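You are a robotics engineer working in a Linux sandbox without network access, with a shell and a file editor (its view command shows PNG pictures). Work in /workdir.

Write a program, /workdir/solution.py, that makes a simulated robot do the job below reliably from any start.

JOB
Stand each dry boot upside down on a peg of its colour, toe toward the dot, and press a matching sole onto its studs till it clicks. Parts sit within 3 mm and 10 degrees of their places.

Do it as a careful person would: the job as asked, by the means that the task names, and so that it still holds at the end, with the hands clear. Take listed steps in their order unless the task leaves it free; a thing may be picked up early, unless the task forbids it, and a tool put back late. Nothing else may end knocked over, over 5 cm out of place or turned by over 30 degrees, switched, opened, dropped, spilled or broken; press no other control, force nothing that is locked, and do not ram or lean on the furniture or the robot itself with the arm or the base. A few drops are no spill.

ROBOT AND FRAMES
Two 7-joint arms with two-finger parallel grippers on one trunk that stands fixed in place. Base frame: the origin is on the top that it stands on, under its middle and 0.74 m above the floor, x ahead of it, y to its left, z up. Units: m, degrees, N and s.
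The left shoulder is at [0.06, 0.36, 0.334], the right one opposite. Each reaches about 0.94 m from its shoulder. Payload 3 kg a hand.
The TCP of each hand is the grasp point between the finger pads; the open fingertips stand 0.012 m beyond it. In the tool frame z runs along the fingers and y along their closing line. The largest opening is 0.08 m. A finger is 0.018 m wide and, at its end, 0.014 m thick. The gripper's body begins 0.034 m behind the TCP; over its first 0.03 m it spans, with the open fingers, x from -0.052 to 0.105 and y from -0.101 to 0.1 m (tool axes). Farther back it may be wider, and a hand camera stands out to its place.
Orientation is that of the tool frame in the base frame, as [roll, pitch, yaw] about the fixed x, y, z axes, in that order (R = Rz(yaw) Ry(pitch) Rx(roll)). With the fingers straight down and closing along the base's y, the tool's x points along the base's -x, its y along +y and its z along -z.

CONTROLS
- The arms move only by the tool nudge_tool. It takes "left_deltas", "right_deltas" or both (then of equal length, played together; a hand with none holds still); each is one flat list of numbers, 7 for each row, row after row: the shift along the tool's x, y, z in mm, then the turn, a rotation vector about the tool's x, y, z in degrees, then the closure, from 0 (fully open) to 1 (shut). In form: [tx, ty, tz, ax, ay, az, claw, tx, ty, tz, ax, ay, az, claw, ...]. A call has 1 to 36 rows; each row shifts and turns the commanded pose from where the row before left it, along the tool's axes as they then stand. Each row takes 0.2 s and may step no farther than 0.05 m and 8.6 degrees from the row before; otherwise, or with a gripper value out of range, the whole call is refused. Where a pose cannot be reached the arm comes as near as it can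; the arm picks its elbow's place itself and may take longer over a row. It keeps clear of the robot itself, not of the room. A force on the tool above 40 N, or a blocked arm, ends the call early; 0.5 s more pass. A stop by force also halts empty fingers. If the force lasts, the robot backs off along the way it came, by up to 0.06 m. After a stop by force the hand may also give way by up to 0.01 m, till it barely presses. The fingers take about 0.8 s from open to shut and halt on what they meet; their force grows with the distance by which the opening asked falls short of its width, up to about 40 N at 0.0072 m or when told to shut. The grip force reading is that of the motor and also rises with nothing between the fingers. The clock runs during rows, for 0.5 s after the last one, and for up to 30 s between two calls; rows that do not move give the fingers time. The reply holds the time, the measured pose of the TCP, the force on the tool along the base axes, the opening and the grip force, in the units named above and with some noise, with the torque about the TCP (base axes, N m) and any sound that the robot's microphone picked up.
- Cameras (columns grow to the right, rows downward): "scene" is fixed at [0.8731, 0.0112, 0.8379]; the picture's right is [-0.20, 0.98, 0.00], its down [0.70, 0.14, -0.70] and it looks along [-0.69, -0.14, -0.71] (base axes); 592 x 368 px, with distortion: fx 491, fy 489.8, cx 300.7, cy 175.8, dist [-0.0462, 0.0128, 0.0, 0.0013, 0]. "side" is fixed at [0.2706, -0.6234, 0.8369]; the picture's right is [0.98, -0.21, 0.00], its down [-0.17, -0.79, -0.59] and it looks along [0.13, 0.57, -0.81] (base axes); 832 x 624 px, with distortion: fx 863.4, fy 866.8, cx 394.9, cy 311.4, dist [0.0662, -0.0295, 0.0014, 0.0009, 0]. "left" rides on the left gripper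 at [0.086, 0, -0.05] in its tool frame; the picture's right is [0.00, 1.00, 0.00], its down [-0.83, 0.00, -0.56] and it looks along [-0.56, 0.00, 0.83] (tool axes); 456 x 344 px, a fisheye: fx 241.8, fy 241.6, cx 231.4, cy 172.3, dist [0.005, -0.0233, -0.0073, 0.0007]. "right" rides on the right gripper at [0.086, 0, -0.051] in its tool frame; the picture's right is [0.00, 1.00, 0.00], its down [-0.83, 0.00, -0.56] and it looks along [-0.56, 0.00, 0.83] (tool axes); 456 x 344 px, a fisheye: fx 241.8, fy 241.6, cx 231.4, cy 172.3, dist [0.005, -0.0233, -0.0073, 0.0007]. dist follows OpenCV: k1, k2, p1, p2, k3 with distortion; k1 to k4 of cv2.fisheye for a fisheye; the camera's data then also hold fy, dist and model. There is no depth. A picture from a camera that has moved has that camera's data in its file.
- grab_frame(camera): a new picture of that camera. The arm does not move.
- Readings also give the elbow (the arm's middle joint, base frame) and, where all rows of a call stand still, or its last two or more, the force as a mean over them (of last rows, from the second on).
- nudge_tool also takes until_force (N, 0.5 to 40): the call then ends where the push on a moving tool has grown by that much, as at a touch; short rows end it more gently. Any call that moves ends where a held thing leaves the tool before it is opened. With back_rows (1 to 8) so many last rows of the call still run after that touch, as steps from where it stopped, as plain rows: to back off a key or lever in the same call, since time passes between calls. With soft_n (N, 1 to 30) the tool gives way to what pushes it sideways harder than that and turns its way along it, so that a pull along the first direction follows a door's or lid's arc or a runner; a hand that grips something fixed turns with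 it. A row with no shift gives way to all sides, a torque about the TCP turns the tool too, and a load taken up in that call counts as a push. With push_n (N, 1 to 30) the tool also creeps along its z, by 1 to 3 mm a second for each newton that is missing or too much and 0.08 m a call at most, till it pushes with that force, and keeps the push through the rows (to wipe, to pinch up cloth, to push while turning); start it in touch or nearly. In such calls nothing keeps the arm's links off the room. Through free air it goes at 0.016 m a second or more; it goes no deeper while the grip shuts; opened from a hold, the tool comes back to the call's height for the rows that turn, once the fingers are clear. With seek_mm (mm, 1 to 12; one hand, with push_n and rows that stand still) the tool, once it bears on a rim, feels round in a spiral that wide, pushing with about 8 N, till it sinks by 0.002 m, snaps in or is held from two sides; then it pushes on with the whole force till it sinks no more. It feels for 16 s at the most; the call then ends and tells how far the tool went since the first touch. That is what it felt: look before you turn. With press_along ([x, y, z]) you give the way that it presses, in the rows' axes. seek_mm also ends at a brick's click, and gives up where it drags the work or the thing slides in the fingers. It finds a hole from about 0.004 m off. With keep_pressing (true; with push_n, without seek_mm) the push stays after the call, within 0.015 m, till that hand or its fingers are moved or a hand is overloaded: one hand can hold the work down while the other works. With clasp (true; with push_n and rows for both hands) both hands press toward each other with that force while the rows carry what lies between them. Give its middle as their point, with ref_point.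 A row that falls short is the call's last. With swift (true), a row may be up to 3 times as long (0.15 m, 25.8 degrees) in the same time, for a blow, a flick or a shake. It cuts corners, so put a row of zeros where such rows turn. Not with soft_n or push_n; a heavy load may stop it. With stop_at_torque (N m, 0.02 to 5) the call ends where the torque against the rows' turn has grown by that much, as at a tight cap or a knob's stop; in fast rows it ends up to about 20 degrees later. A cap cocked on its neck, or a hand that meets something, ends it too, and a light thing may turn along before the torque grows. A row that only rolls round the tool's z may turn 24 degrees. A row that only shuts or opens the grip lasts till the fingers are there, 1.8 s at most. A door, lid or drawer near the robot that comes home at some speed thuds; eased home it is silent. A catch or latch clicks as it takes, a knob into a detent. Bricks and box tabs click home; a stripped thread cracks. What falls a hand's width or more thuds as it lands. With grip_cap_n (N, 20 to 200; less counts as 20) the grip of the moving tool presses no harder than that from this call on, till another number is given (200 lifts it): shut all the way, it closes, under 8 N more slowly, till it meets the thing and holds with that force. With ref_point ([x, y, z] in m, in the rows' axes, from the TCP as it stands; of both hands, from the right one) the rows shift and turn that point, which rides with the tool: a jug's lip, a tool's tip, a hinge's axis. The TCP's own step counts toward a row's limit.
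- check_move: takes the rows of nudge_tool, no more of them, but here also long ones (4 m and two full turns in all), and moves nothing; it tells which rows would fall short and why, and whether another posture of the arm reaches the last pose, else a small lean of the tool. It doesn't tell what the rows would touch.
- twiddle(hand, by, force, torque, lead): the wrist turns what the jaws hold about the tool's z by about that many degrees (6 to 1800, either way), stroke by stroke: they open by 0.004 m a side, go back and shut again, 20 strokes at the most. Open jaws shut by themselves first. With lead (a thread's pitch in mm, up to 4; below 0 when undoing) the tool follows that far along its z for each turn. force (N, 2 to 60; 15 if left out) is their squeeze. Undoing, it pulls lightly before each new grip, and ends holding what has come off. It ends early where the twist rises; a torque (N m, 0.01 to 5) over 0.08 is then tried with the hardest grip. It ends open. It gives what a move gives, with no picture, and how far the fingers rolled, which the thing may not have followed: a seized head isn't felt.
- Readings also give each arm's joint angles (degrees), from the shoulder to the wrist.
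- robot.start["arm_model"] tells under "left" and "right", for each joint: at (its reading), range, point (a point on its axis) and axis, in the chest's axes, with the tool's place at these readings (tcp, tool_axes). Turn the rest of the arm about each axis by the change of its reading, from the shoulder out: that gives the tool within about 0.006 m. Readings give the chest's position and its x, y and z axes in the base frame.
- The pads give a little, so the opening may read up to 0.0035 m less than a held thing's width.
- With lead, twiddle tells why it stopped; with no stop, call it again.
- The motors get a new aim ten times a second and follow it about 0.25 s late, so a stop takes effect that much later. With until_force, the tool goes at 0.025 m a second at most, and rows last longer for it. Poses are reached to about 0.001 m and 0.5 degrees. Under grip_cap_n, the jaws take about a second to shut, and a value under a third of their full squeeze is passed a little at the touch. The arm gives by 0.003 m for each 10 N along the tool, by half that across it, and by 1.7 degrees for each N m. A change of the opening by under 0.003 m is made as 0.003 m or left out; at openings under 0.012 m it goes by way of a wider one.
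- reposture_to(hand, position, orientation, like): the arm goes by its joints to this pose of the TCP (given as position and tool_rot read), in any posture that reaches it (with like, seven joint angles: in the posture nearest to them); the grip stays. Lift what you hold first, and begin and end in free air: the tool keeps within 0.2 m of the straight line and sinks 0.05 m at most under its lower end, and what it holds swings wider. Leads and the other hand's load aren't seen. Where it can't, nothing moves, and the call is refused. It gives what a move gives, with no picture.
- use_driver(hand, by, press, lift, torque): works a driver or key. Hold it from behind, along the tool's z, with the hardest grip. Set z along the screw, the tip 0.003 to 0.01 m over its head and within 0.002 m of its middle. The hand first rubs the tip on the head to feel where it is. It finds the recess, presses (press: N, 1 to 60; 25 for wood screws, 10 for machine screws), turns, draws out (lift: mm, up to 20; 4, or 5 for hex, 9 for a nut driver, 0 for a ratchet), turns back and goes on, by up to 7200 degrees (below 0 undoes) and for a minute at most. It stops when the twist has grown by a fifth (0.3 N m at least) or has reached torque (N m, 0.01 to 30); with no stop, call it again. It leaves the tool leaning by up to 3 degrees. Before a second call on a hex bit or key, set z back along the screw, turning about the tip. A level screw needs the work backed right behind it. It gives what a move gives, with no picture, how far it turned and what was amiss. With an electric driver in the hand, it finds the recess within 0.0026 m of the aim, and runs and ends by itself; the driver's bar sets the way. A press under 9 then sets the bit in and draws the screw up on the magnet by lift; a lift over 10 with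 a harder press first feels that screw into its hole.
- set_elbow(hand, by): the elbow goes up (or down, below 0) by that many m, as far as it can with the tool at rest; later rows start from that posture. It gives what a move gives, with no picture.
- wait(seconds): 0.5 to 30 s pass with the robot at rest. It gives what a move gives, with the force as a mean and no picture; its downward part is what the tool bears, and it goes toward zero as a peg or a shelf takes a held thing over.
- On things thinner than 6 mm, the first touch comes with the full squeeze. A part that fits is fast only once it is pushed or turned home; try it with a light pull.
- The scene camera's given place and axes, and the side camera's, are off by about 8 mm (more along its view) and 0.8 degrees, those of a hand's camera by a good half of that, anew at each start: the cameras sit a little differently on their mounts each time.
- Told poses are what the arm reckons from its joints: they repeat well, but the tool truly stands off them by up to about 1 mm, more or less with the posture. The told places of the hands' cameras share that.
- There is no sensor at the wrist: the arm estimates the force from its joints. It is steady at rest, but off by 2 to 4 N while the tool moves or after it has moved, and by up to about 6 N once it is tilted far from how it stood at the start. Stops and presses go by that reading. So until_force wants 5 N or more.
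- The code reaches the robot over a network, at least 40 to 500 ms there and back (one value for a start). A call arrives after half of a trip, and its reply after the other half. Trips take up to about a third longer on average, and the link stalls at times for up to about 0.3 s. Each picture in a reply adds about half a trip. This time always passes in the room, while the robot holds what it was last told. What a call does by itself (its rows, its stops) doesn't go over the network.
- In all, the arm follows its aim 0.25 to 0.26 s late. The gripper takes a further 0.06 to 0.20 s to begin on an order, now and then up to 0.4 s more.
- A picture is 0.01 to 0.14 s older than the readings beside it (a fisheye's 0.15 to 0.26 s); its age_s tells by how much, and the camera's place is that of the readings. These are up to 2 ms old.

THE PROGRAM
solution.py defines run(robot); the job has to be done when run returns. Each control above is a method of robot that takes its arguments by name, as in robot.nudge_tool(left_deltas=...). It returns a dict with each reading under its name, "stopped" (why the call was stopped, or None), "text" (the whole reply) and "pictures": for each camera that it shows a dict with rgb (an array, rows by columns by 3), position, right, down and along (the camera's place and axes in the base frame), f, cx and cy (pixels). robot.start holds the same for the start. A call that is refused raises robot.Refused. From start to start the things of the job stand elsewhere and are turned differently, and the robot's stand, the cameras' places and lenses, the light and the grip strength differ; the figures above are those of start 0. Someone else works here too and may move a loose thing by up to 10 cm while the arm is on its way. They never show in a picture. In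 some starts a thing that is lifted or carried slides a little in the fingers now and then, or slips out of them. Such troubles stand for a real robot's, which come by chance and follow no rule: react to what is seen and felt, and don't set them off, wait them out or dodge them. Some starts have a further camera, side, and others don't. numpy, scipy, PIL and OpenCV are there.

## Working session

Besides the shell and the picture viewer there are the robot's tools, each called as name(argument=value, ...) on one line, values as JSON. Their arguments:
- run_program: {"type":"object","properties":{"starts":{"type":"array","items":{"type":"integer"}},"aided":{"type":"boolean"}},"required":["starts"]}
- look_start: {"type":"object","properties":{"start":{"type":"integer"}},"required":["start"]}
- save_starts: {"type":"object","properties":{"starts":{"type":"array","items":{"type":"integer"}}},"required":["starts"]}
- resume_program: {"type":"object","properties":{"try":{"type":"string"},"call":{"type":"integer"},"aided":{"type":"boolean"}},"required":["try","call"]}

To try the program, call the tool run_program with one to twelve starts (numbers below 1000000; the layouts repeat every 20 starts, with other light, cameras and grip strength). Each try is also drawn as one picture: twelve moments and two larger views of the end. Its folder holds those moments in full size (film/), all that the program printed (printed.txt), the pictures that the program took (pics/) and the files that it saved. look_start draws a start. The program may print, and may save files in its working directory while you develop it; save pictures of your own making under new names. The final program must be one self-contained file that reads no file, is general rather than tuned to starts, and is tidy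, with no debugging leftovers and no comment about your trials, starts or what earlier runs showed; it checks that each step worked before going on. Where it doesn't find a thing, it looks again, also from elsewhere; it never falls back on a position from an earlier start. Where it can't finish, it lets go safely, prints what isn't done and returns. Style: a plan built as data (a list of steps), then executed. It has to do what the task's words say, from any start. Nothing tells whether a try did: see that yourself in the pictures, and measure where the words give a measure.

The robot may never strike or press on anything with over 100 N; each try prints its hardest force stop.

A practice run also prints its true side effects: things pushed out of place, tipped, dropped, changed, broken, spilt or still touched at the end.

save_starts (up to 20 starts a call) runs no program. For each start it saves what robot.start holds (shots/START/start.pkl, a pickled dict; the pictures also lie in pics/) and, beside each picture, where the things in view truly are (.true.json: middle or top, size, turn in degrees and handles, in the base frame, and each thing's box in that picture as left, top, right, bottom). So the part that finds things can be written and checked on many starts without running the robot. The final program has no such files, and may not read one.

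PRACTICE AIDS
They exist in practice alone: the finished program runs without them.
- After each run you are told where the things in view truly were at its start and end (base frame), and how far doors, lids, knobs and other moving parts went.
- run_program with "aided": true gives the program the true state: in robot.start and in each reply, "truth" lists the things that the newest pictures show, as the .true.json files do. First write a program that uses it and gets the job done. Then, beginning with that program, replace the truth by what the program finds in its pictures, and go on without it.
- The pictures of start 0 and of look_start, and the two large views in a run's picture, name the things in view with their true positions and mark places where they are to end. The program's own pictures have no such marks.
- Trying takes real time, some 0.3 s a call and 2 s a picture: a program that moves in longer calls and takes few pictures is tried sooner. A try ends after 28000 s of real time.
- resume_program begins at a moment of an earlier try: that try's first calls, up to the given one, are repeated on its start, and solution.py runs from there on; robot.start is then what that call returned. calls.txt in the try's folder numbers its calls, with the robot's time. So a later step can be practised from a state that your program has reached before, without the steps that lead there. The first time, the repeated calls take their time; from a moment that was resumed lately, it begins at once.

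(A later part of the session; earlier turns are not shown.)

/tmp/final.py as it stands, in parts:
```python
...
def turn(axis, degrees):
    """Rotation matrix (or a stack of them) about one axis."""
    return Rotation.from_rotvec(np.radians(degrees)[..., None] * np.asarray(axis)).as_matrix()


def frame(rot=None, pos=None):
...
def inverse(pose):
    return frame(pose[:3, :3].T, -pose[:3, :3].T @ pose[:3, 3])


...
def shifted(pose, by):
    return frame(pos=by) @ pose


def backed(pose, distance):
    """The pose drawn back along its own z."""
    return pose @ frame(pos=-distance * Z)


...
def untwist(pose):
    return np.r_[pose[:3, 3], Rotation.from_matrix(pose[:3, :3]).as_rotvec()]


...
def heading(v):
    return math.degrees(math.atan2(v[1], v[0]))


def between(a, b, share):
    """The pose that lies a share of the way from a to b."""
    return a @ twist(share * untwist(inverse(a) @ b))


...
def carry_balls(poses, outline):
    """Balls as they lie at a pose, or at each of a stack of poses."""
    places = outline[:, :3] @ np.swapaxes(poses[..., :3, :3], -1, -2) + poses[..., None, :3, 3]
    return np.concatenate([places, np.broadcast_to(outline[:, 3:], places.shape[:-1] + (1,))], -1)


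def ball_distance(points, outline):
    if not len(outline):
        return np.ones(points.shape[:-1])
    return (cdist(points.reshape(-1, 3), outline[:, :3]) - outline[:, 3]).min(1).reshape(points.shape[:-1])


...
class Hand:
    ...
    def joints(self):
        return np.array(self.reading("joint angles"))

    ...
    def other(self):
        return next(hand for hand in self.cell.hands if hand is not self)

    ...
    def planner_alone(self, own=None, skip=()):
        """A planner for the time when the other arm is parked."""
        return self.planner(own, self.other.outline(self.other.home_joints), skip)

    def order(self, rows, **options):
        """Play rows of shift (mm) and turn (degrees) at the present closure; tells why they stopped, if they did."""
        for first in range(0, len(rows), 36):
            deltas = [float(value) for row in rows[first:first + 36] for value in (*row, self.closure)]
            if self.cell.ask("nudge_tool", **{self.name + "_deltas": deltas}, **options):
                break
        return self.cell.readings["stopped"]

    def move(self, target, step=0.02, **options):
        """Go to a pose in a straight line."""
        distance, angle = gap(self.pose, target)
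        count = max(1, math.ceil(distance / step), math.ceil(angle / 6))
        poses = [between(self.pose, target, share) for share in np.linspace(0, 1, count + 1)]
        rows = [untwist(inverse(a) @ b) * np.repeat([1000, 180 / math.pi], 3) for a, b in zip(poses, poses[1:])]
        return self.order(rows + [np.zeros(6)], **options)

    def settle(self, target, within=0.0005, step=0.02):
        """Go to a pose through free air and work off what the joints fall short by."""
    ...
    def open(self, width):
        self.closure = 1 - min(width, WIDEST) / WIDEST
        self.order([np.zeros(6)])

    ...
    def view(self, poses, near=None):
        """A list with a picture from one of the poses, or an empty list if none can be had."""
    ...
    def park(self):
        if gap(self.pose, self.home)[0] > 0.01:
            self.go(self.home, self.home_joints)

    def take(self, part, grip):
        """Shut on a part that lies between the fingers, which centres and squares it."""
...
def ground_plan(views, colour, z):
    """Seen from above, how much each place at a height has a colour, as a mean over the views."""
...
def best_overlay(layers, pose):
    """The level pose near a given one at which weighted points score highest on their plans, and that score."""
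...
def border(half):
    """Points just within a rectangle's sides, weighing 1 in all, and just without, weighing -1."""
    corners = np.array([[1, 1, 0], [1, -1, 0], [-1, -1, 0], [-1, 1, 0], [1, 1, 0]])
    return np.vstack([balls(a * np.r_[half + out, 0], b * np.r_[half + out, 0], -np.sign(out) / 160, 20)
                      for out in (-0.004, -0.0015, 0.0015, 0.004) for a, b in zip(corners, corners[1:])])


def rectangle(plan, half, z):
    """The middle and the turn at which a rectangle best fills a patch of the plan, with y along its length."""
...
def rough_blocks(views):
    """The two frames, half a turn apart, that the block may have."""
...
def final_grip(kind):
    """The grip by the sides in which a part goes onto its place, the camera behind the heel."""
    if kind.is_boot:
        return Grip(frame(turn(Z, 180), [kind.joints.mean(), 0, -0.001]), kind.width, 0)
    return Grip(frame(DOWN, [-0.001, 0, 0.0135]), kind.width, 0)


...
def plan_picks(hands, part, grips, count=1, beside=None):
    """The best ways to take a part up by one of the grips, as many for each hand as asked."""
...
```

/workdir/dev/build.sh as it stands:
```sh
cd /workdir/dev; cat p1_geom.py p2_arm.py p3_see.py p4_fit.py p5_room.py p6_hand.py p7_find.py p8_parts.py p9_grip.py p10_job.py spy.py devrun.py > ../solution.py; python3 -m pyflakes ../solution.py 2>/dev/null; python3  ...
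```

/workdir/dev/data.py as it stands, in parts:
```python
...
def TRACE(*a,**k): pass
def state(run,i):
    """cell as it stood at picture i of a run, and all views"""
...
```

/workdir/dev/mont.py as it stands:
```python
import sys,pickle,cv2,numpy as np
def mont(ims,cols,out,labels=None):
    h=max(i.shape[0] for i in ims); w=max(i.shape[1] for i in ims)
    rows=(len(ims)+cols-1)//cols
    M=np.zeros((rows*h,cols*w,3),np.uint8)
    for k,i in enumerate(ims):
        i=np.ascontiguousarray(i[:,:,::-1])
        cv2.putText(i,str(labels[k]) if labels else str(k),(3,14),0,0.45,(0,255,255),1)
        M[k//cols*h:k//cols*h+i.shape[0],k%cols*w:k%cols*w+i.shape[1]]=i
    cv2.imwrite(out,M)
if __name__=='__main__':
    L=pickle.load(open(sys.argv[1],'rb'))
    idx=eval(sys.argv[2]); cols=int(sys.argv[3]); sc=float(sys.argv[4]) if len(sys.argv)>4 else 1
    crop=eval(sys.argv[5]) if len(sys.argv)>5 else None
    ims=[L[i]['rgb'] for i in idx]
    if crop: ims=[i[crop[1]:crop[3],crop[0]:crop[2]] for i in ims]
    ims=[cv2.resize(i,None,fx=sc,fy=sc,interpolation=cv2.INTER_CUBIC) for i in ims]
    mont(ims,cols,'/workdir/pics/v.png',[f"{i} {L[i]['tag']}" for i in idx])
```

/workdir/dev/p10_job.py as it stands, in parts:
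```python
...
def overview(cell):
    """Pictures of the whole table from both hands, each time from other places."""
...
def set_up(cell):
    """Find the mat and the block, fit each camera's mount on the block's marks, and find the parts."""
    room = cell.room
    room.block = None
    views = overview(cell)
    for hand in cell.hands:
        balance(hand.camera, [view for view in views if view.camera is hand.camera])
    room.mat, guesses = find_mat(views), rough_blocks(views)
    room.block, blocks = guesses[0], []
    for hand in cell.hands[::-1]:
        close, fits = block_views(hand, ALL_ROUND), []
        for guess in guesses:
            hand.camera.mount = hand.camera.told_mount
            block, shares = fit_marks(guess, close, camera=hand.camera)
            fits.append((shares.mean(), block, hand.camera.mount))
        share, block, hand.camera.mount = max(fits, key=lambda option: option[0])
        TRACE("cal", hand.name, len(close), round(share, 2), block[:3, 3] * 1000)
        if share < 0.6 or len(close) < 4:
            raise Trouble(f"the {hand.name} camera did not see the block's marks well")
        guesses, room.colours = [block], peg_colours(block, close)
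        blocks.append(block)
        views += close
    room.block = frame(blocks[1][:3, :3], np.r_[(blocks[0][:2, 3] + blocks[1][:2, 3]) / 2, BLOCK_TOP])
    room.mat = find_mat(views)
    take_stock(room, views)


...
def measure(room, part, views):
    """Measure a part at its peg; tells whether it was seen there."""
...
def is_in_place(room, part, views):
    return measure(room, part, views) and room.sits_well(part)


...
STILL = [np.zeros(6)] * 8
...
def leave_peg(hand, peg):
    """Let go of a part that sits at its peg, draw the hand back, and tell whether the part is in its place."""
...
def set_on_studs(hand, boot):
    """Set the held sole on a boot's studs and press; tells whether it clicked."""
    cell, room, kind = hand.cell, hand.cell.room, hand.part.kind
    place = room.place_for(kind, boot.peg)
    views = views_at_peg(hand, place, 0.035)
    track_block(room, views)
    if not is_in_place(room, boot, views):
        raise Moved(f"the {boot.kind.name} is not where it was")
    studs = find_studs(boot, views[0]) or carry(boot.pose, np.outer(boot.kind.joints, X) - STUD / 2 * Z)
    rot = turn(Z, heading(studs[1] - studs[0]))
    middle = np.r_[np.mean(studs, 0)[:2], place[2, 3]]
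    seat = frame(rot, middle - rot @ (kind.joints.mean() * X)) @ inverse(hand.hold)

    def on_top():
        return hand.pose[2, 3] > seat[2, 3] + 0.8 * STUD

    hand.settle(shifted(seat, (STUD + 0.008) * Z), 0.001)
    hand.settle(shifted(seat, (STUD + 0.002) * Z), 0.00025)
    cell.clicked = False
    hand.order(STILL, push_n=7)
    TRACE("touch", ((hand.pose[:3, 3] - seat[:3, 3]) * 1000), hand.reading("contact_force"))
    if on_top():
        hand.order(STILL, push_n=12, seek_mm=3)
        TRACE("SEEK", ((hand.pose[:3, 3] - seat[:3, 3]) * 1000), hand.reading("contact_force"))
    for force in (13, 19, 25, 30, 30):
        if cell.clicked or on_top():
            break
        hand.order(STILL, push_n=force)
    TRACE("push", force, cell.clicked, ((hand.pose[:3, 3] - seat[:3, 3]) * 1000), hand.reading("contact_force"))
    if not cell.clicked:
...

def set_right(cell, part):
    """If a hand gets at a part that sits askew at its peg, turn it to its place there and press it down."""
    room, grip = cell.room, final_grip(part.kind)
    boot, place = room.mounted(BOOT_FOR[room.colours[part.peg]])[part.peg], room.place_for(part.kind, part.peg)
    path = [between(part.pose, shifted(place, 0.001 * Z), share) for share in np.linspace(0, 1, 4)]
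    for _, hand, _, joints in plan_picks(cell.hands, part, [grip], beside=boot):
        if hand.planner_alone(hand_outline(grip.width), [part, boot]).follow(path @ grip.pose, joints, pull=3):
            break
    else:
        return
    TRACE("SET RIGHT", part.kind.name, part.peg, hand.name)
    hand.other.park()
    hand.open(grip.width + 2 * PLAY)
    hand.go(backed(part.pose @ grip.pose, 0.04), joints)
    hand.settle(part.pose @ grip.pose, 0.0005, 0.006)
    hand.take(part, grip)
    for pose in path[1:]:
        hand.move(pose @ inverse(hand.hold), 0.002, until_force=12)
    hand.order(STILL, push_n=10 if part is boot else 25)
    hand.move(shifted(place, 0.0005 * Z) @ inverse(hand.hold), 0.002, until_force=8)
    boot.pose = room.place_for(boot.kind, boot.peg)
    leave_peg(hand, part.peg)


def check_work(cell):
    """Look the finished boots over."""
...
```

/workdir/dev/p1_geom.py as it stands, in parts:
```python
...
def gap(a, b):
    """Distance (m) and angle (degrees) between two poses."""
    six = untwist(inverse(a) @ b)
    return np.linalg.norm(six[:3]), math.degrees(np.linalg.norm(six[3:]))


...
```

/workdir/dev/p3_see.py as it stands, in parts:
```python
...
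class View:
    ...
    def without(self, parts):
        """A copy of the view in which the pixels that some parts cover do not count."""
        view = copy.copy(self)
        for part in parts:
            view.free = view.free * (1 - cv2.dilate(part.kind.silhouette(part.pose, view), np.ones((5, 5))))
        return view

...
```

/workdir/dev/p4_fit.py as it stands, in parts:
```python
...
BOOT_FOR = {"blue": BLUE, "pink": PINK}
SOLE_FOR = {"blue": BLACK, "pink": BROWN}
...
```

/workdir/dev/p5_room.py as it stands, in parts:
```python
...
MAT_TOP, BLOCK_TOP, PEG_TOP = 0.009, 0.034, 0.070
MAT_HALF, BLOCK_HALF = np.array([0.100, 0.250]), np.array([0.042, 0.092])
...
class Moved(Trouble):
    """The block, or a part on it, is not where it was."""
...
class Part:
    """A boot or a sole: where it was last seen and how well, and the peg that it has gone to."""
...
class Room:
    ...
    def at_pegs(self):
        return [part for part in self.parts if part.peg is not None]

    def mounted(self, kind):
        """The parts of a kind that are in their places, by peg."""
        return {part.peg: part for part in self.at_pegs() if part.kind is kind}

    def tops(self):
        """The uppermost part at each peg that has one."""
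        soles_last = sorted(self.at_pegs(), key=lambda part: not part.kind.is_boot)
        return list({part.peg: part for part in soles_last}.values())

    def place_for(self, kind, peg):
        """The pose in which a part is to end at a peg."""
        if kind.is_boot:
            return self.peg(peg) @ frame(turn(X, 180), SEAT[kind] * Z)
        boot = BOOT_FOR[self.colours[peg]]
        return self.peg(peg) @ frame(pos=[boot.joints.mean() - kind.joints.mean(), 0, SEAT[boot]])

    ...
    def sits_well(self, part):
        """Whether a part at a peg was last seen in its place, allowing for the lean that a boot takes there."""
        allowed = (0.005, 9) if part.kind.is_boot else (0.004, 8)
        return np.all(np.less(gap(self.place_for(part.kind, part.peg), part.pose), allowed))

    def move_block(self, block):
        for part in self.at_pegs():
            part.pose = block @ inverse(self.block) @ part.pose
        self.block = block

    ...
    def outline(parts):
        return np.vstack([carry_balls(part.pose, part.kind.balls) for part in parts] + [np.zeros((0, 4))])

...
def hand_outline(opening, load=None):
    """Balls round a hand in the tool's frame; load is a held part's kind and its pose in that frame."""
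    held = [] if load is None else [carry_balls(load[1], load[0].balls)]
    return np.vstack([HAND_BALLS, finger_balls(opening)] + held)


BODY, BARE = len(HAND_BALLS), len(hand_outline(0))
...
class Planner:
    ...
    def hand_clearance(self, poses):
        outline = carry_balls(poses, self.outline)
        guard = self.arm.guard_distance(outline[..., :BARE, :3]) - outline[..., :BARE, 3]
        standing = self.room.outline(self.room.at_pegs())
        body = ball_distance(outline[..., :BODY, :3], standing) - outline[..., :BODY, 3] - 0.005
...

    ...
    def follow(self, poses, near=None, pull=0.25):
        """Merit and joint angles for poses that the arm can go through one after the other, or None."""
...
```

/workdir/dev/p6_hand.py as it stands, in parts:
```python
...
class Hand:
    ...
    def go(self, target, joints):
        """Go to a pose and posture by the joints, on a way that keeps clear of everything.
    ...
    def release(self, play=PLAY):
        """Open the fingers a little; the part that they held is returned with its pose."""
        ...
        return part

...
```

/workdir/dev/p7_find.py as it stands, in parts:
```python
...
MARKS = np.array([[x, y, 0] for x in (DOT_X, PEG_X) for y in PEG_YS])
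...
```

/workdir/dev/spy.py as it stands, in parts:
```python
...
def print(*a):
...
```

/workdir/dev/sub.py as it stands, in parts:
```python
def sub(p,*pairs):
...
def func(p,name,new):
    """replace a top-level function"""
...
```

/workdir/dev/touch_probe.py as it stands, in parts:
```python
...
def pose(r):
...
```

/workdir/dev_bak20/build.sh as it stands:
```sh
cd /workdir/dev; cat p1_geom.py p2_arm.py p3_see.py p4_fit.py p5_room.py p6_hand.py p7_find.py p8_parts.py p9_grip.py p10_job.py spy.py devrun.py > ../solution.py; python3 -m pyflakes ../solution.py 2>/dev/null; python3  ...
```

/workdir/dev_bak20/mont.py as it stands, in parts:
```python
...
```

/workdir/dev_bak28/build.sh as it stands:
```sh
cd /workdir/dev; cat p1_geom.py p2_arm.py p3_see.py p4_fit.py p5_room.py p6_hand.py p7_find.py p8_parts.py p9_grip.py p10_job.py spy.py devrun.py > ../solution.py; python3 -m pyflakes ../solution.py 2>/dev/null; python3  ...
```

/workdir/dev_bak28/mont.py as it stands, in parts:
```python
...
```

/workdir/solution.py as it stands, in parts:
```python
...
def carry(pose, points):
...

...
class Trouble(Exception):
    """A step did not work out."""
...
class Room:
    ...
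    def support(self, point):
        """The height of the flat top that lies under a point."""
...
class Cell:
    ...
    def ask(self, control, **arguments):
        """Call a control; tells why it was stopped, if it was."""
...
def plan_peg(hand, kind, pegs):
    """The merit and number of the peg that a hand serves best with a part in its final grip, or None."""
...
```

```bash
cd /workdir; cat > dev/t60.py <<'EOF'
import sys
exec(open('/workdir/dev/data.py').read())
run,i=sys.argv[1],int(sys.argv[2])
cell,V=state(run,i); room=cell.room
for part in room.tops():
    print(part.kind.name,part.peg,room.sits_well(part),untwist(inverse(room.place_for(part.kind,part.peg))@part.pose)*[1000,1000,1000,57.3,57.3,57.3])
    if room.sits_well(part): continue
    grip=final_grip(part.kind); boot=room.mounted(BOOT_FOR[room.colours[part.peg]])[part.peg]
    tool=part.pose@grip.pose
    print('tool z',tool[:3,2])
    for hand in cell.hands:
        hand.part=None
        for play in (0.005,0.0035,0.002):
            pl=hand.planner_alone(hand_outline(grip.width+2*play),[part,boot])
            print(hand.name,play,[round(1000*float(pl.hand_clearance(backed(tool,b))),1) for b in (0,0.01,0.02,0.04)], bool(pl.follow([backed(tool,0.04),tool])))
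        out=carry_balls(tool,hand_outline(grip.width+0.01)); st=room.outline(room.at_pegs())
        print(' body',(ball_distance(out[:BODY,:3],st)-out[:BODY,3]).min()*1000)
    print(plan_picks(cell.hands,part,[grip],beside=boot))
EOF
python3 dev/t60.py 042_start306 126; grep -n "not where" -B3 runs/042_start304/trace.txt | head -20 | cut -c1-150; grep -n "SET RIGHT" -B8 -A8 runs/042_start3{06,17,29}/trace.txt | cut -c19-170
```

```text
brown sole 2 True [ 0.5877 -0.5445 -0.2344  0.5043  1.0005  0.1323]
pink boot 3 False [ 1.3251  1.511  -0.0304  2.8437 -3.7559  9.6465]
tool z [-0.0612  0.0546 -0.9966]
left 0.005 [-0.3, 3.2, 3.7, 17.9] False
left 0.0035 [1.1, 4.6, 5.0, 18.5] True
left 0.002 [2.4, 6.0, 6.4, 19.2] True
 body 13.51561418244395
right 0.005 [-0.3, 3.2, 3.7, 17.9] False
right 0.0035 [1.1, 4.6, 5.0, 18.5] True
right 0.002 [2.4, 6.0, 6.4, 19.2] True
 body 13.51561418244395
[]
blue boot 1 True [ 2.082  -0.2603 -0.5196 -0.6456 -3.9984 -0.0055]
blue boot 0 True [ 1.9884  0.1406 -0.5826  1.0029 -3.7879  0.0801]
110-  719 88 SLID 0.75 [ 2.1  0.   0.1 -0.1  1.7 -0. ]
111-  719 88 marks [0.38 0.32 0.   0.32 0.27 0.16 0.18 0.23] [0.159 0.591 0.067] 0.2
112-  719 88 in place pink boot 0.61 [ 0.7  1.2  0.1  2.9 -2.6  8.5]
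113:press a sole onto pink boot 1: the pink boot is not where it was
--
124-  838 106 hold right brown sole 0.93 [-0.14 -0.03  0.32 -0.15  0.49  0.04]
125-  838 106 marks [0.46 0.32 0.   0.34 0.21 0.12 0.16 0.2 ] [ 0.55  -0.071  0.16 ] 0.2
126-  838 106 in place pink boot 0.63 [ 0.3  1.  -0.5  2.5 -2.1  8.5]
127:press a sole onto pink boot 1: the pink boot is not where it was
--
140-  965 124 hold right brown sole 0.95 [ 0.   -0.06  0.23  0.04  0.41  0.07]
141-  965 124 marks [0.43 0.29 0.   0.3  0.21 0.16 0.2  0.23] [ 0.474 -0.206  0.155] 0.2
142-  965 124 in place pink boot 0.61 [ 0.4  1.1 -0.2  2.7 -2.1  8.7]
143:press a sole onto pink boot 1: the pink boot is not where it was
--
154-  1083 142 hold right brown sole 0.91 [ 0.11 -0.06  0.12 -0.04  0.46 -0.13]
155-  1083 142 marks [0.45 0.29 0.   0.34 0.2  0.04 0.16 0.18] [ 0.53  -0.344  0.466] 0.3
156-  1083 142 in place pink boot 0.62 [ 0.   0.9 -1.1  2.8 -1.7  8.5]
157:press a sole onto pink boot 1: the pink boot is not where it was
--
trace.txt-354-  2000 259 hold left black sole 0.96 [-0.22 -0.04  0.07  0.04  0.04 -0.18]
trace.txt-355-  2009 261 hold left black sole 0.9 [-0.08 -0.04  0.   -0.11 -0.06 -0.11]
trace.txt-356-  2009 261 marks [0.   0.3  0.   0.   0.   0.11 0.29 0.3 ] [-0.296 -0.113 -0.013] 0.5
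trace.txt-357-  2009 261 in place blue boot 0.53 [ 2.8  2.2  0.5  3.9 -6.3  6.8]
trace.txt-358-press a sole onto blue boot 2: the blue boot is not where it was
trace.txt-359-while making ready again: the peg block was not found
trace.txt-360-press a sole onto blue boot 2: a hand is not free
trace.txt-361-  2060 269 put down black sole [0.43  0.086 0.022] [0.594 0.16  0.316]
trace.txt:362:  2063 269 SET RIGHT blue boot 0 left
trace.txt-363-   @ 2083.3 call 1405 nudge_tool stopped in row 2 (left hand): the force on the tool changed by as much as was asked; the commanded pose n
trace.txt-364-  2090 271 marks [0.   0.43 0.   0.   0.   0.11 0.29 0.27] [ 0.037 -0.096 -0.024] 0.6
trace.txt-365-  2090 271 in place blue boot 0.59 [ 1.5  0.7 -0.3  0.8 -4.7  1.1]
trace.txt-366-  2097 273 plan black sole 0.84 [0.43  0.086 0.013] [0. 0. 1.] ('left', 265, 0, (False, 0))
trace.txt-367-  2110 274 pick 1 0.88 0.89 0.47 [ 0.44 -0.2   0.39  0.    0.01 -0.56]
trace.txt-368-  2110 274 turned 0.56
trace.txt-369-  2122 275 hold left black sole 0.97 [-0.02 -0.11  0.   -0.1  -0.38 -0.03]
trace.txt-370-  2131 277 hold left black sole 0.94 [-0.05 -0.11  0.08  0.02 -0.33 -0.18]

trace.txt-146-  1024 104 in place pink boot 0.59 [-0.6 -0.3 -0.3 -2.  -0.9 -9. ]
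trace.txt-147-press a sole onto pink boot 2: the pink boot is not where it was
trace.txt-148-  1094 115 block again [1.   0.94 0.9  1.   0.37 0.44 0.38 0.5 ] [226.6   0.1  33.4]
trace.txt-149-  1094 115 in place brown sole 0.84 [ 1.1 -0.5 -0.2  1.6  0.2  0.1]
trace.txt-150-  1094 115 in place pink boot 0.66 [ -0.4   0.4   0.2   0.1  -0.6 -10.4]
trace.txt-151-  1094 115 in place blue boot 0.69 [ 0.4 -0.7 -0.1 -0.3 -1.4  0.5]
trace.txt-152-  1094 115 in place blue boot 0.69 [-0.35 -0.2   0.09  0.19 -0.12  0.14]
trace.txt-153-  1123 115 put down brown sole [0.331 0.034 0.023] [-1.   1.6  0.1]
trace.txt:154:  1126 115 SET RIGHT pink boot 3 right
trace.txt-155-   @ 1145.9 call 633 nudge_tool stopped in row 2 (right hand): the force on the tool changed by as much as was asked; the commanded pose n
trace.txt-156-  1154 117 marks [0.   0.48 0.45 0.   0.32 0.27 0.21 0.16] [-0.101  0.53  -0.13 ] -0.7
trace.txt-157-  1154 117 in place pink boot 0.55 [ 0.4 -0.4 -0.  -0.4 -1.9  0.5]
trace.txt-158-  1163 119 plan brown sole 0.94 [0.33  0.036 0.013] [0. 0. 1.] ('right', 251, 0, (False, 3))
trace.txt-159-  1174 120 pick 1 0.96 0.96 0.89 [-0.28  0.58  0.08 -0.   -0.   -0.12]
trace.txt-160-  1174 120 turned 0.61
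trace.txt-161-  1184 121 hold right brown sole 0.94 [-0.15  0.13  0.04 -0.06 -0.71 -0.25]
trace.txt-162-  1194 123 hold right brown sole 0.9 [-0.01  0.17 -0.04 -0.17 -0.92 -0.17]

trace.txt-186-  1077 131 in place pink boot 0.65 [ 1.3 -0.9  0.7 -1.7 -3.  -9.3]
trace.txt-187-press a sole onto pink boot 2: the pink boot is not where it was
trace.txt-188-  1128 142 block again [0.81 0.8  1.   1.   0.25 0.35 0.6  0.55] [276.9   0.8  34.1]
trace.txt-189-  1128 142 in place pink boot 0.77 [  1.2  -0.4  -0.1  -1.6  -2.9 -10.7]
trace.txt-190-  1128 142 in place brown sole 0.93 [ 1.5  0.2  0.  -0.8  1.5 -1.7]
trace.txt-191-  1128 142 in place blue boot 0.68 [ 2.5 -0.4 -0.8 -0.8 -5.8  0.9]
trace.txt-192-  1128 142 in place blue boot 0.67 [ 2.4 -0.2 -1.3 -0.3 -5.  -0. ]
trace.txt-193-  1149 142 put down brown sole [0.376 0.14  0.022] [ 0.728 -0.041  0.37 ]
trace.txt:194:  1152 142 SET RIGHT pink boot 2 right
trace.txt-195-  1181 144 marks [0.57 0.25 0.   0.52 0.36 0.18 0.21 0.23] [ 0.375  0.225 -0.222] 0.1
trace.txt-196-  1181 144 in place pink boot 0.65 [-0.4   0.02  0.01  0.9  -0.1   0.96]
trace.txt-197-  1192 146 plan brown sole 0.95 [0.389 0.14  0.013] [0. 0. 1.] ('left', 264, 0, (False, 2))
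trace.txt-198-  1202 148 pick 2 0.94 0.95 0.86 [ 0.56  0.05  0.22 -0.    0.    0.03]
trace.txt-199-  1202 148 turned 0.61
trace.txt-200-  1211 149 hold left brown sole 0.91 [ 0.05  0.2   0.26 -0.24 -0.4  -0.34]
trace.txt-201-  1216 151 hold left brown sole 0.88 [ 0.49  0.21 -0.09 -0.22 -0.01 -0.38]
trace.txt-202-  1216 151 marks [0.46 0.3  0.   0.52 0.29 0.14 0.18 0.21] [-0.682 -0.62   0.131] 0.1
```

```bash
cd /workdir; cat > dev/t61.py <<'EOF'
import re,glob,numpy as np
rows=[]
for f in glob.glob('/workdir/runs/042_*/trace.txt'):
    first=True
    for l in open(f):
        if 'studs' in l: first=True
        m=re.search(r'TEST (\w) (\w+) sole \[(.*?)\] \[(.*?)\]',l)
        if m:
            a=np.array(m[3].split(),float); b=np.array(m[4].split(),float)
            rows.append((m[1]=='F',first,*a,*b)); first=False
R=np.array(rows)
for mode in (1,0):
    s=R[R[:,0]==mode]; top=s[:,7]>4
    print('F' if mode else 'S',len(s),'top',top.mean().round(3),'first only',top[s[:,1]==1].mean().round(3),(s[:,1]==1).sum())
s=R[R[:,1]==1]; top=s[:,7]>4
for ax in (2,3):
    print([ (lo,int(((s[:,ax]>=lo)&(s[:,ax]<lo+0.75)).sum()), round(top[(s[:,ax]>=lo)&(s[:,ax]<lo+0.75)].mean(),2)) for lo in (-2.25,-1.5,-.75,0,.75,1.5)])
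s=R; top=s[:,7]>4
for ax in (2,3):
    print([ (lo,int(((s[:,ax]>=lo)&(s[:,ax]<lo+0.75)).sum()), round(top[(s[:,ax]>=lo)&(s[:,ax]<lo+0.75)].mean(),2)) for lo in (-2.25,-1.5,-.75,0,.75,1.5)])
EOF
python3 dev/t61.py 2>/dev/null
cat > dev/t62.py <<'EOF'
import sys
exec(open('/workdir/dev/data.py').read())
def score(views):
    wood, blue, pink = (ground_plan(views, colour, BLOCK_TOP) for colour in ("wood", "blue", "pink"))
    marked = cv2.GaussianBlur(np.maximum(blue, pink), (0, 0), 1.5)
    spots = np.c_[MARKS, np.full(len(MARKS), 0.25)]
    pose, score = best_overlay([(wood, border(BLOCK_HALF)), (marked, spots)], rectangle(wood, BLOCK_HALF, BLOCK_TOP))
    return pose[:3,3], round(heading(pose[:3,0])), round(score,2)
for run,a,b in (('042_start306',190,198),('042_start306',261,269),('042_start306',114,122)):
    cell,V=state(run,a); views=V[a:b]
    print(cell.room.block[:3,3],score(views),score([v.without(cell.room.at_pegs()) for v in views]))
EOF
python3 dev/t62.py; sed -n '/def without/,/^$/p' dev/p3_see.py
```

```text
F 651 top 0.061 first only 0.079 89
S 444 top 0.079 first only 0.037 54
[(-2.25, 5, np.float64(0.4)), (-1.5, 20, np.float64(0.1)), (-0.75, 28, np.float64(0.04)), (0, 51, np.float64(0.0)), (0.75, 37, np.float64(0.11)), (1.5, 2, np.float64(0.0))]
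[(-2.25, 5, np.float64(0.0)), (-1.5, 28, np.float64(0.11)), (-0.75, 25, np.float64(0.04)), (0, 35, np.float64(0.03)), (0.75, 43, np.float64(0.05)), (1.5, 7, np.float64(0.29))]
[(-2.25, 27, np.float64(0.26)), (-1.5, 178, np.float64(0.08)), (-0.75, 296, np.float64(0.05)), (0, 335, np.float64(0.02)), (0.75, 234, np.float64(0.11)), (1.5, 25, np.float64(0.2))]
[(-2.25, 29, np.float64(0.1)), (-1.5, 232, np.float64(0.1)), (-0.75, 273, np.float64(0.07)), (0, 317, np.float64(0.04)), (0.75, 201, np.float64(0.07)), (1.5, 43, np.float64(0.05))]
[0.3278 0.0485 0.0335] (array([ 0.597 , -0.4095,  0.034 ]), 0, np.float64(0.24)) (array([0.3275, 0.0475, 0.034 ]), 0, np.float64(1.54))
[0.3267 0.0481 0.034 ] (array([ 0.597 , -0.4035,  0.034 ]), 0, np.float64(0.23)) (array([0.328, 0.047, 0.034]), 0, np.float64(1.57))
[0.3281 0.0482 0.0335] (array([0.327, 0.048, 0.034]), 0, np.float64(2.08)) (array([0.327, 0.048, 0.034]), 0, np.float64(1.42))
    def without(self, parts):
        """A copy of the view in which the pixels that some parts cover do not count."""
        view = copy.copy(self)
        for part in parts:
            view.free = view.free * (1 - cv2.dilate(part.kind.silhouette(part.pose, view), np.ones((5, 5))))
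        return view
```

```bash
cd /workdir; cat dev/sub.py; cat > /tmp/e.py <<'EOF'
import sys; sys.path.insert(0,'/workdir/dev')
from sub import *
f='/workdir/dev/p10_job.py'
sub(f,
('''    views = overview(cell)
    guesses = sorted(rough_blocks(views), key=lambda guess: gap(guess, room.block)[1])
    room.move_block(guesses[0])
''','''    views, guesses = overview(cell), [room.block]
    with contextlib.suppress(Trouble):
        found = rough_blocks([view.without(room.at_pegs()) for view in views])
        guesses = sorted(found, key=lambda guess: gap(guess, room.block)[1]) + guesses
    room.move_block(guesses[0])
'''),
('''    if not is_in_place(room, boot, views):
        raise Moved(f"the {boot.kind.name} is not where it was")
''','''    if not measure(room, boot, views) or gap(room.place_for(boot.kind, boot.peg), boot.pose)[1] > 20:
        raise Moved(f"the {boot.kind.name} is not where it was")
'''),
('''    cell.clicked = False
    hand.order(STILL, push_n=7)
''','''    cell.clicked = False
    hand.move(shifted(seat, 0.002 * Z), 0.0005, until_force=5)
    hand.order(STILL, push_n=7)
'''))
func(f,'set_right','''def set_right(cell, part):
    """If a hand gets at a part that sits askew at its peg, turn it to its place there and press it down."""
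    room, grip = cell.room, final_grip(part.kind)
    boot, place = room.mounted(BOOT_FOR[room.colours[part.peg]])[part.peg], room.place_for(part.kind, part.peg)
    path = [between(part.pose, shifted(place, 0.001 * Z), share) for share in np.linspace(0, 1, 4)]
    tools, width = [backed(part.pose @ grip.pose, 0.04), *(path @ grip.pose)], grip.width + 0.006
    ways = [(hand.planner_alone(hand_outline(width), [part, boot]).follow(tools), hand) for hand in cell.hands]
    ways = [way for way in ways if way[0]]
    TRACE("SET RIGHT", part.kind.name, part.peg, [(way[1].name, round(way[0][0])) for way in ways])
    if not ways:
        return
    (_, joints), hand = max(ways, key=lambda way: way[0][0])
    hand.other.park()
    hand.open(width)
    hand.go(tools[0], joints[0])
    hand.settle(backed(tools[1], 0.02), 0.0007)
    hand.settle(tools[1], 0.0005, 0.006)
    hand.take(part, grip)
    for pose in path[1:]:
        hand.move(pose @ inverse(hand.hold), 0.002, until_force=12)
    hand.order(STILL, push_n=10 if part is boot else 25)
    hand.move(shifted(place, 0.0005 * Z) @ inverse(hand.hold), 0.002, until_force=8)
    boot.pose = room.place_for(boot.kind, boot.peg)
    leave_peg(hand, part.peg)
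''')
EOF
python3 /tmp/e.py; cat > dev/t63.py <<'EOF'
import sys
exec(open('/workdir/dev/data.py').read())
cell,V=state('042_start306',126); room=cell.room
for h in cell.hands: h.part=None
room.parts=[]
for peg in range(4):
    for kind in (BOOT_FOR[room.colours[peg]],SOLE_FOR[room.colours[peg]]):
        p=Part(kind,room.place_for(kind,peg)); p.peg=peg; room.parts.append(p)
allp=list(room.parts)
for peg in range(4):
  for withsole in (0,1):
    res=[]
    for yaw in (-45,-30,-20,-10,10,20,30,45):
        room.parts=[copy.copy(p) for p in allp if withsole or p.peg!=peg or p.kind.is_boot]
        for p in room.parts:
            if p.peg==peg: p.pose=room.peg(peg)@frame(turn(Z,yaw))@inverse(room.peg(peg))@p.pose
        part=[p for p in room.tops() if p.peg==peg][0]; grip=final_grip(part.kind)
        boot, place = room.mounted(BOOT_FOR[room.colours[part.peg]])[part.peg], room.place_for(part.kind, part.peg)
        path = [between(part.pose, shifted(place, 0.001 * Z), share) for share in np.linspace(0, 1, 4)]
        tools, width = [backed(part.pose @ grip.pose, 0.04), *(path @ grip.pose)], grip.width + 0.006
        pl=[hand.planner_alone(hand_outline(width), [part, boot]) for hand in cell.hands]
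        res.append((yaw,round(1000*pl[0].hand_clearance(np.array(tools)).min(),1),''.join('x' if p.follow(tools) else '-' for p in pl)))
    print(peg,part.kind.name,*[f'{a}:{b}{c}' for a,b,c in res])
EOF
python3 dev/t63.py
```

```text
def sub(p,*pairs):
    p='/workdir/dev/'+p; s=open(p).read()
    for a,b in pairs:
        assert s.count(a)==1,(p,a,s.count(a))
        s=s.replace(a,b)
    open(p,'w').write(s)
def func(p,name,new):
    """replace a top-level function"""
    import re
    p='/workdir/dev/'+p; s=open(p).read()
    m=re.search(r'^def '+name+r'\(.*?(?=^\S|\Z)',s,re.S|re.M); assert m,name
    open(p,'w').write(s[:m.start()]+new.strip('\n')+'\n\n\n'+s[m.end():])
0 blue boot -45:1.2xx -30:1.2xx -20:1.2xx -10:1.2xx 10:0.0xx 20:-0.0-- 30:0.2xx 45:0.1xx
0 black sole -45:3.1xx -30:3.1xx -20:3.1xx -10:3.1xx 10:1.2xx 20:0.6xx 30:-0.1-- 45:0.2xx
1 blue boot -45:0.1xx -30:0.2xx -20:-0.0-- -10:0.0xx 10:1.2xx 20:1.2xx 30:1.2xx 45:1.2xx
1 black sole -45:0.2xx -30:-0.1-- -20:0.6xx -10:1.2xx 10:3.1xx 20:3.1xx 30:3.1xx 45:3.1xx
2 pink boot -45:-2.1-- -30:-2.4-- -20:-2.6-- -10:-2.9-- 10:-1.8-- 20:-1.6-- 30:-1.6-- 45:-1.6--
2 brown sole -45:2.9xx -30:2.6xx -20:2.9xx -10:3.1xx 10:4.3xx 20:4.4xx 30:4.3xx 45:4.4xx
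3 pink boot -45:3.7xx -30:3.7xx -20:3.5xx -10:3.4xx 10:4.6xx 20:4.6xx 30:4.6xx 45:4.6xx
3 brown sole -45:4.5xx -30:4.3xx -20:4.5xx -10:5.4xx 10:7.0xx 20:7.0xx 30:7.0xx 45:7.0xxTraceback (most recent call last):
  File "/tmp/e.py", line 4, in <module>
    sub(f,
    ~~~^^^
    ('''    views = overview(cell)
    ^^^^^^^^^^^^^^^^^^^^^^^^^^^^^^
    ...<17 lines>...
        hand.order(STILL, push_n=7)
        ^^^^^^^^^^^^^^^^^^^^^^^^^^^
    '''))
    ^^^^^
  File "/workdir/dev/sub.py", line 2, in sub
    p='/workdir/dev/'+p; s=open(p).read()
                           ~~~~^^^
FileNotFoundError: [Errno 2] No such file or directory: '/workdir/dev//workdir/dev/p10_job.py'
```

```bash
cd /workdir; sed -i "s#f='/workdir/dev/p10_job.py'#f='p10_job.py'#" /tmp/e.py; python3 - <<'EOF'
s=open('/tmp/e.py').read()
s=s.replace('''    tools, width = [backed(part.pose @ grip.pose, 0.04), *(path @ grip.pose)], grip.width + 0.006
    ways = [(hand.planner_alone(hand_outline(width), [part, boot]).follow(tools), hand) for hand in cell.hands]
''','''    tools = [backed(part.pose @ grip.pose, 0.04), *(path @ grip.pose)]
    ways = [(hand.planner_alone(hand_outline(grip.width), [part, boot]).follow(tools), hand) for hand in cell.hands]
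''').replace("hand.open(width)","hand.open(grip.width + 2 * SMALL_PLAY)")
s+='''
sub(f,("hand.release(0.0035)","hand.release(SMALL_PLAY)"))
sub('p6_hand.py',("PLAY = 0.005\\n","PLAY, SMALL_PLAY = 0.005, 0.0035\\n"))
'''
open('/tmp/e.py','w').write(s)
EOF
python3 /tmp/e.py; bash dev/build.sh; grep -n "SMALL_PLAY" dev/p*.py; sed -n '/^def set_right/,/^def check_work/p' dev/p10_job.py
```

```text
dev/p10_job.py:386:    room, part = hand.cell.room, hand.release(SMALL_PLAY)
dev/p10_job.py:486:    hand.open(grip.width + 2 * SMALL_PLAY)
dev/p6_hand.py:4:PLAY, SMALL_PLAY = 0.005, 0.0035
def set_right(cell, part):
    """If a hand gets at a part that sits askew at its peg, turn it to its place there and press it down."""
    room, grip = cell.room, final_grip(part.kind)
    boot, place = room.mounted(BOOT_FOR[room.colours[part.peg]])[part.peg], room.place_for(part.kind, part.peg)
    path = [between(part.pose, shifted(place, 0.001 * Z), share) for share in np.linspace(0, 1, 4)]
    tools = [backed(part.pose @ grip.pose, 0.04), *(path @ grip.pose)]
    ways = [(hand.planner_alone(hand_outline(grip.width), [part, boot]).follow(tools), hand) for hand in cell.hands]
    ways = [way for way in ways if way[0]]
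    TRACE("SET RIGHT", part.kind.name, part.peg, [(way[1].name, round(way[0][0])) for way in ways])
    if not ways:
        return
    (_, joints), hand = max(ways, key=lambda way: way[0][0])
    hand.other.park()
    hand.open(grip.width + 2 * SMALL_PLAY)
    hand.go(tools[0], joints[0])
    hand.settle(backed(tools[1], 0.02), 0.0007)
    hand.settle(tools[1], 0.0005, 0.006)
    hand.take(part, grip)
    for pose in path[1:]:
        hand.move(pose @ inverse(hand.hold), 0.002, until_force=12)
    hand.order(STILL, push_n=10 if part is boot else 25)
    hand.move(shifted(place, 0.0005 * Z) @ inverse(hand.hold), 0.002, until_force=8)
    boot.pose = room.place_for(boot.kind, boot.peg)
    leave_peg(hand, part.peg)


def check_work(cell):
```

```bash
cd /workdir; cat dev/p8_parts.py
```

```text
# ---------------------------------------------------------------- finding the loose parts

LIKELY, SURE = 0.3, 0.5
NEAR, VIEW_PLAY = 0.035, 0.0006
ARM_FOOT = 0.06, 0.36


def nearest_views(views, room, point, count=3):
    """The views, nearest first, in which nothing hides a place."""
    around = point + 0.008 * np.vstack([np.eye(3), -np.eye(3)])
    views = [view for view in views if view.sees(around).all() and room.is_open(point, view.eye)]
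    return sorted(views, key=lambda view: np.linalg.norm(view.eye - point))[:count]


def sightings(kind, views, room):
    """Places with a spot of about the part's colour and size, the plainest first."""
    plan = ground_plan(views, kind.colour, 0.016 if kind.is_boot else 0.009)
    spots = cv2.GaussianBlur(plan, (0, 0), 3.5) - cv2.GaussianBlur(plan, (0, 0), 11)
    peaks = np.argwhere((spots == cv2.dilate(spots, np.ones((17, 17)))) & (spots > 0.1))
    places = [np.r_[peak * PLAN_GRAIN + PLAN_CORNER, 0] for peak in sorted(peaks, key=lambda peak: -spots[tuple(peak)])]
    places = [place + (room.support(place) + 0.008) * Z for place in places]
    return [place for place in places
            if room.fixed_distance(place) > 0 and np.linalg.norm(np.abs(place[:2]) - ARM_FOOT) > 0.08]


def spread_at_rest(pose, across, height, tilt, yaw):
    """A prior's spread in the part's axes, from that in the room's."""
    upward = pose[2, :3] ** 2
    return np.r_[across + (height - across) * upward, tilt + (yaw - tilt) * upward]


def standing_out(kind, pose, views):
    """How much more the part's outline holds of its colour than a band round it does, on the whole and anywhere."""
    values = []
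    for view in views:
        mask, likeness = kind.silhouette(pose, view), view.likeness(kind.colour)
        away = cv2.distanceTransform(1 - mask, cv2.DIST_L2, 3)
        inside = likeness[mask * view.free > 0]
        band = likeness[(away > 2.5) & (away < 3 + 0.005 / view.pixel_size(pose[:3, 3])) & (view.free > 0)]
        if len(band) and len(inside):
            values.append(inside.mean() - (band.mean() + np.percentile(band, 93)) / 2)
    return np.mean(values) if values else 0.0


def resting_poses(kind, place, views, room):
    """For each way in which a part can lie or lean near a place, the two poses that best cover its colour."""
    likenesses = [view.likeness(kind.colour).astype(np.float32) for view in views]
    shifts, yaws = np.mgrid[-3:4, -3:4, 0:1].reshape(3, -1).T * 0.003, np.arange(0, 360, 15)
    rests = [(rest, room.support(place)) for rest in kind.rests]
    if not kind.is_boot:
        lowest = min(room.support(place + 0.02 * way) for way in (X, -X, Y, -Y))
        rests += [(turn(axis, lean), lowest) for axis in (X, Y) for lean in (22, -22)]
    for rest, level in rests:
        middle = np.r_[place[:2], level - kind.lowest(frame(rest, -rest @ kind.middle))]
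        rots = turn(Z, yaws) @ rest
        points = ((kind.filling - kind.middle) @ rots.transpose(0, 2, 1))[:, None] + (middle + shifts)[:, None]
        score = sum(sample(likeness, view.project(points.reshape(-1, len(kind.filling), 3))).mean(1)
                    for view, likeness in zip(views, likenesses)).reshape(len(yaws), -1)
        best = score.max(1).argmax()
        far = np.abs((yaws - yaws[best] + 180) % 360 - 180) > 80
        for index in (best, (score.max(1) * far).argmax()):
            yield frame(rots[index], middle + shifts[score[index].argmax()] - rots[index] @ kind.middle)


def identify(kind, place, views, room):
    """The pose of a part that rests near a place, from trying every way it can lie, and how well it fits."""
    def fitted(start, across, yaw, reach):
        pose, quality = fit(kind, start, spread_at_rest(start, across, 3, 8, yaw), views, reach, VIEW_PLAY)
        on_edge = not kind.is_boot and abs(pose[2, 2]) < 0.7
        return pose, quality * (0.8 if on_edge else 1)

    found = [fitted(start, 6, 15, 0.005) for start in resting_poses(kind, place, views, room)]
    found += [fitted(start, 3, 8, 0.004) for start in likes(kind, best_of(found)[0])]
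    pose, quality = best_of(found)
    return pose, quality * ramp(standing_out(kind, pose, views), 0.1, 0.4)


def likes(kind, pose):
    """A pose, and those in which a sole has nearly the same outline."""
    if kind.is_boot:
        return [pose]
    middle = frame(pos=0.0036 * Z)
    return [pose] + [pose @ middle @ frame(turn(axis, 180)) @ inverse(middle) for axis in (X, Y, Z)]


def laid_flat(kind, pose, room):
    """The pose set down on the top beneath it, if it is all but there."""
    middle = carry(pose, kind.middle)
    level = room.support(middle)
    if not kind.is_boot and pose[2, 2] > math.cos(math.radians(9)) and abs(pose[2, 3] - level) < 0.003:
        return frame(turn(Z, heading(pose[:3, 0])), np.r_[pose[:2, 3], level])
    sunk = level - kind.lowest(pose)
    return shifted(pose, sunk * Z) if 0 < sunk < 0.003 else pose


def lying(kind, views, room):
    """The parts of a kind that lie about and are not yet known."""
    def unexplained():
        return [view.without(room.at_pegs() + room.loose(kind)) for view in views]

    for place in sightings(kind, unexplained(), room)[:5]:
        seen = nearest_views(unexplained(), room, place)
        if seen:
            pose, quality = identify(kind, place, seen, room)
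            yield Part(kind, laid_flat(kind, pose, room), quality)


def caught(kind, views, room):
    """The parts of a kind that hang at a peg without having been put there."""
    for peg in range(4):
        place = room.place_for(kind, peg)
        seen = nearest_views(views, room, place[:3, 3] + 0.012 * Z, 2)
        if seen and sum(part.peg == peg for part in room.parts) == (0 if kind.is_boot else 1):
            turned = [place @ frame(turn(Z, yaw)) for yaw in range(0, 360, 20)]
            starts = turned if kind.is_boot else [shifted(place, STUD * Z)]
            start = max(starts, key=lambda start: standing_out(kind, start, seen))
            if standing_out(kind, start, seen) > 0.2:
                pose, quality = fit(kind, start, (4, 4, 4, 10, 10, 15), seen, 0.006)
                yield Part(kind, pose, quality * ramp(standing_out(kind, pose, seen), 0.1, 0.4))


def take_stock(room, views, doubted=None):
    """Bring the list of loose parts up to date; a doubted one and its like close by are measured anew."""
    for part in room.loose():
        seen = nearest_views(views, room, part.middle, 2)
        again = doubted and part.kind is doubted.kind and np.linalg.norm(part.middle - doubted.middle) < NEAR
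        if again or seen and standing_out(part.kind, part.pose, seen) < 0.1:
            room.parts.remove(part)
    for kind in KINDS:
        for part in itertools.chain(caught(kind, views, room), lying(kind, views, room)):
            known = [old.middle for old in room.parts if old.kind is kind]
            if part.quality > LIKELY and all(np.linalg.norm(part.middle - middle) > 0.012 for middle in known):
                room.parts.append(part)
```

```bash
cd /workdir; cat > dev/hack_sab.py <<'EOF'
SAB = {}
_lower_onto_peg, _set_on_studs, _leave_peg, _views_at_peg = lower_onto_peg, set_on_studs, leave_peg, views_at_peg
COUNT = collections.Counter()
def sab(cell):
    if not SAB:
        seed = int(abs(cell.robot.start['left_position'][0] * 1e4) + abs(cell.robot.start['right_position'][1] * 1e4) + cell.robot.start['pictures']['left']['rgb'].astype(int).sum())
        rng = np.random.default_rng(seed)
        SAB['rng'] = rng
        for name in rng.choice(['turn boot', 'wrong peg', 'drop boot high', 'drop boot low'], 2, replace=False):
            SAB[('boot', int(rng.integers(1, 5)))] = str(name)
        for name in rng.choice(['turn both', 'drop sole high', 'drop sole low', 'boot turned unseen'], 2, replace=False):
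            SAB[('sole', int(rng.integers(1, 5)))] = str(name)
        print('SABOTAGE', {k: v for k, v in SAB.items() if k != 'rng'})
    return SAB['rng']
def spin(hand, peg, yaw):
    p = hand.cell.room.peg(peg)
    hand.move(p @ frame(turn(Z, yaw)) @ inverse(p) @ hand.pose, 0.002, until_force=12)
def drop(hand):
    part, hand.part = hand.part, None
    hand.open(hand.grip_width + 0.008)
    hand.cell.ask('wait', seconds=1)
    room = hand.cell.room
    below = carry(hand.pose @ hand.hold, part.kind.middle) * [1, 1, 0]
    room.parts.append(Part(part.kind, frame(part.kind.rests[0], below + (room.support(below) + 0.005) * Z)))
    raise Trouble('(made to drop)')
def lower_onto_peg(hand, peg):
    rng = sab(hand.cell); COUNT['boot'] += 1; room = hand.cell.room
    what = SAB.get(('boot', COUNT['boot']))
    if what: print('SAB', what, peg)
    kind = hand.part.kind
    if what == 'wrong peg':
        wrong = [p for p in range(4) if room.colours[p] != kind.colour and all(q.peg != p for q in room.parts)]
        found = plan_peg(hand, kind, wrong)
        if found:
            _lower_onto_peg(hand, found[1]); drop(hand)
    if what == 'drop boot high':
        _views_at_peg(hand, room.place_for(kind, peg), 0.06)
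        hand.move(shifted(hand.pose, np.r_[rng.uniform(-0.012, 0.012, 2), 0])); drop(hand)
    if what == 'drop boot low':
        _views_at_peg(hand, room.place_for(kind, peg), 0.06)
        hand.move(shifted(hand.pose, -0.035 * Z), 0.004, until_force=6); drop(hand)
    done = _lower_onto_peg(hand, peg)
    if what == 'turn boot': spin(hand, peg, rng.choice([-1, 1]) * rng.uniform(15, 35))
    return done
def set_on_studs(hand, boot):
    rng = sab(hand.cell); COUNT['sole'] += 1; room = hand.cell.room
    what = SAB.get(('sole', COUNT['sole']))
    if what: print('SAB', what, boot.peg)
    kind = hand.part.kind
    if what == 'drop sole high':
        _views_at_peg(hand, room.place_for(kind, boot.peg), 0.035); drop(hand)
    if what == 'drop sole low':
        _views_at_peg(hand, room.place_for(kind, boot.peg), 0.035)
        hand.move(shifted(hand.pose, -0.027 * Z), 0.004, until_force=6); drop(hand)
    if what == 'boot turned unseen':
        _views_at_peg(hand, room.place_for(kind, boot.peg), 0.035)
        hand.settle(shifted(hand.pose, -0.027 * Z), 0.0004, 0.004)
        hand.move(shifted(hand.pose, -0.005 * Z), 0.001, until_force=5)
        spin(hand, boot.peg, rng.choice([-1, 1]) * rng.uniform(13, 22))
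        hand.move(shifted(hand.pose, 0.03 * Z), 0.004)
    done = _set_on_studs(hand, boot)
    SAB['turn'] = what == 'turn both' and done
    return done
def leave_peg(hand, peg):
    if SAB.get('turn'):
        SAB['turn'] = False
        spin(hand, peg, SAB['rng'].choice([-1, 1]) * SAB['rng'].uniform(15, 35))
    return _leave_peg(hand, peg)
EOF
bash dev/build.sh; cat dev/hack_sab.py >> solution.py; python3 -m py_compile solution.py
```

```text
(no output)
```

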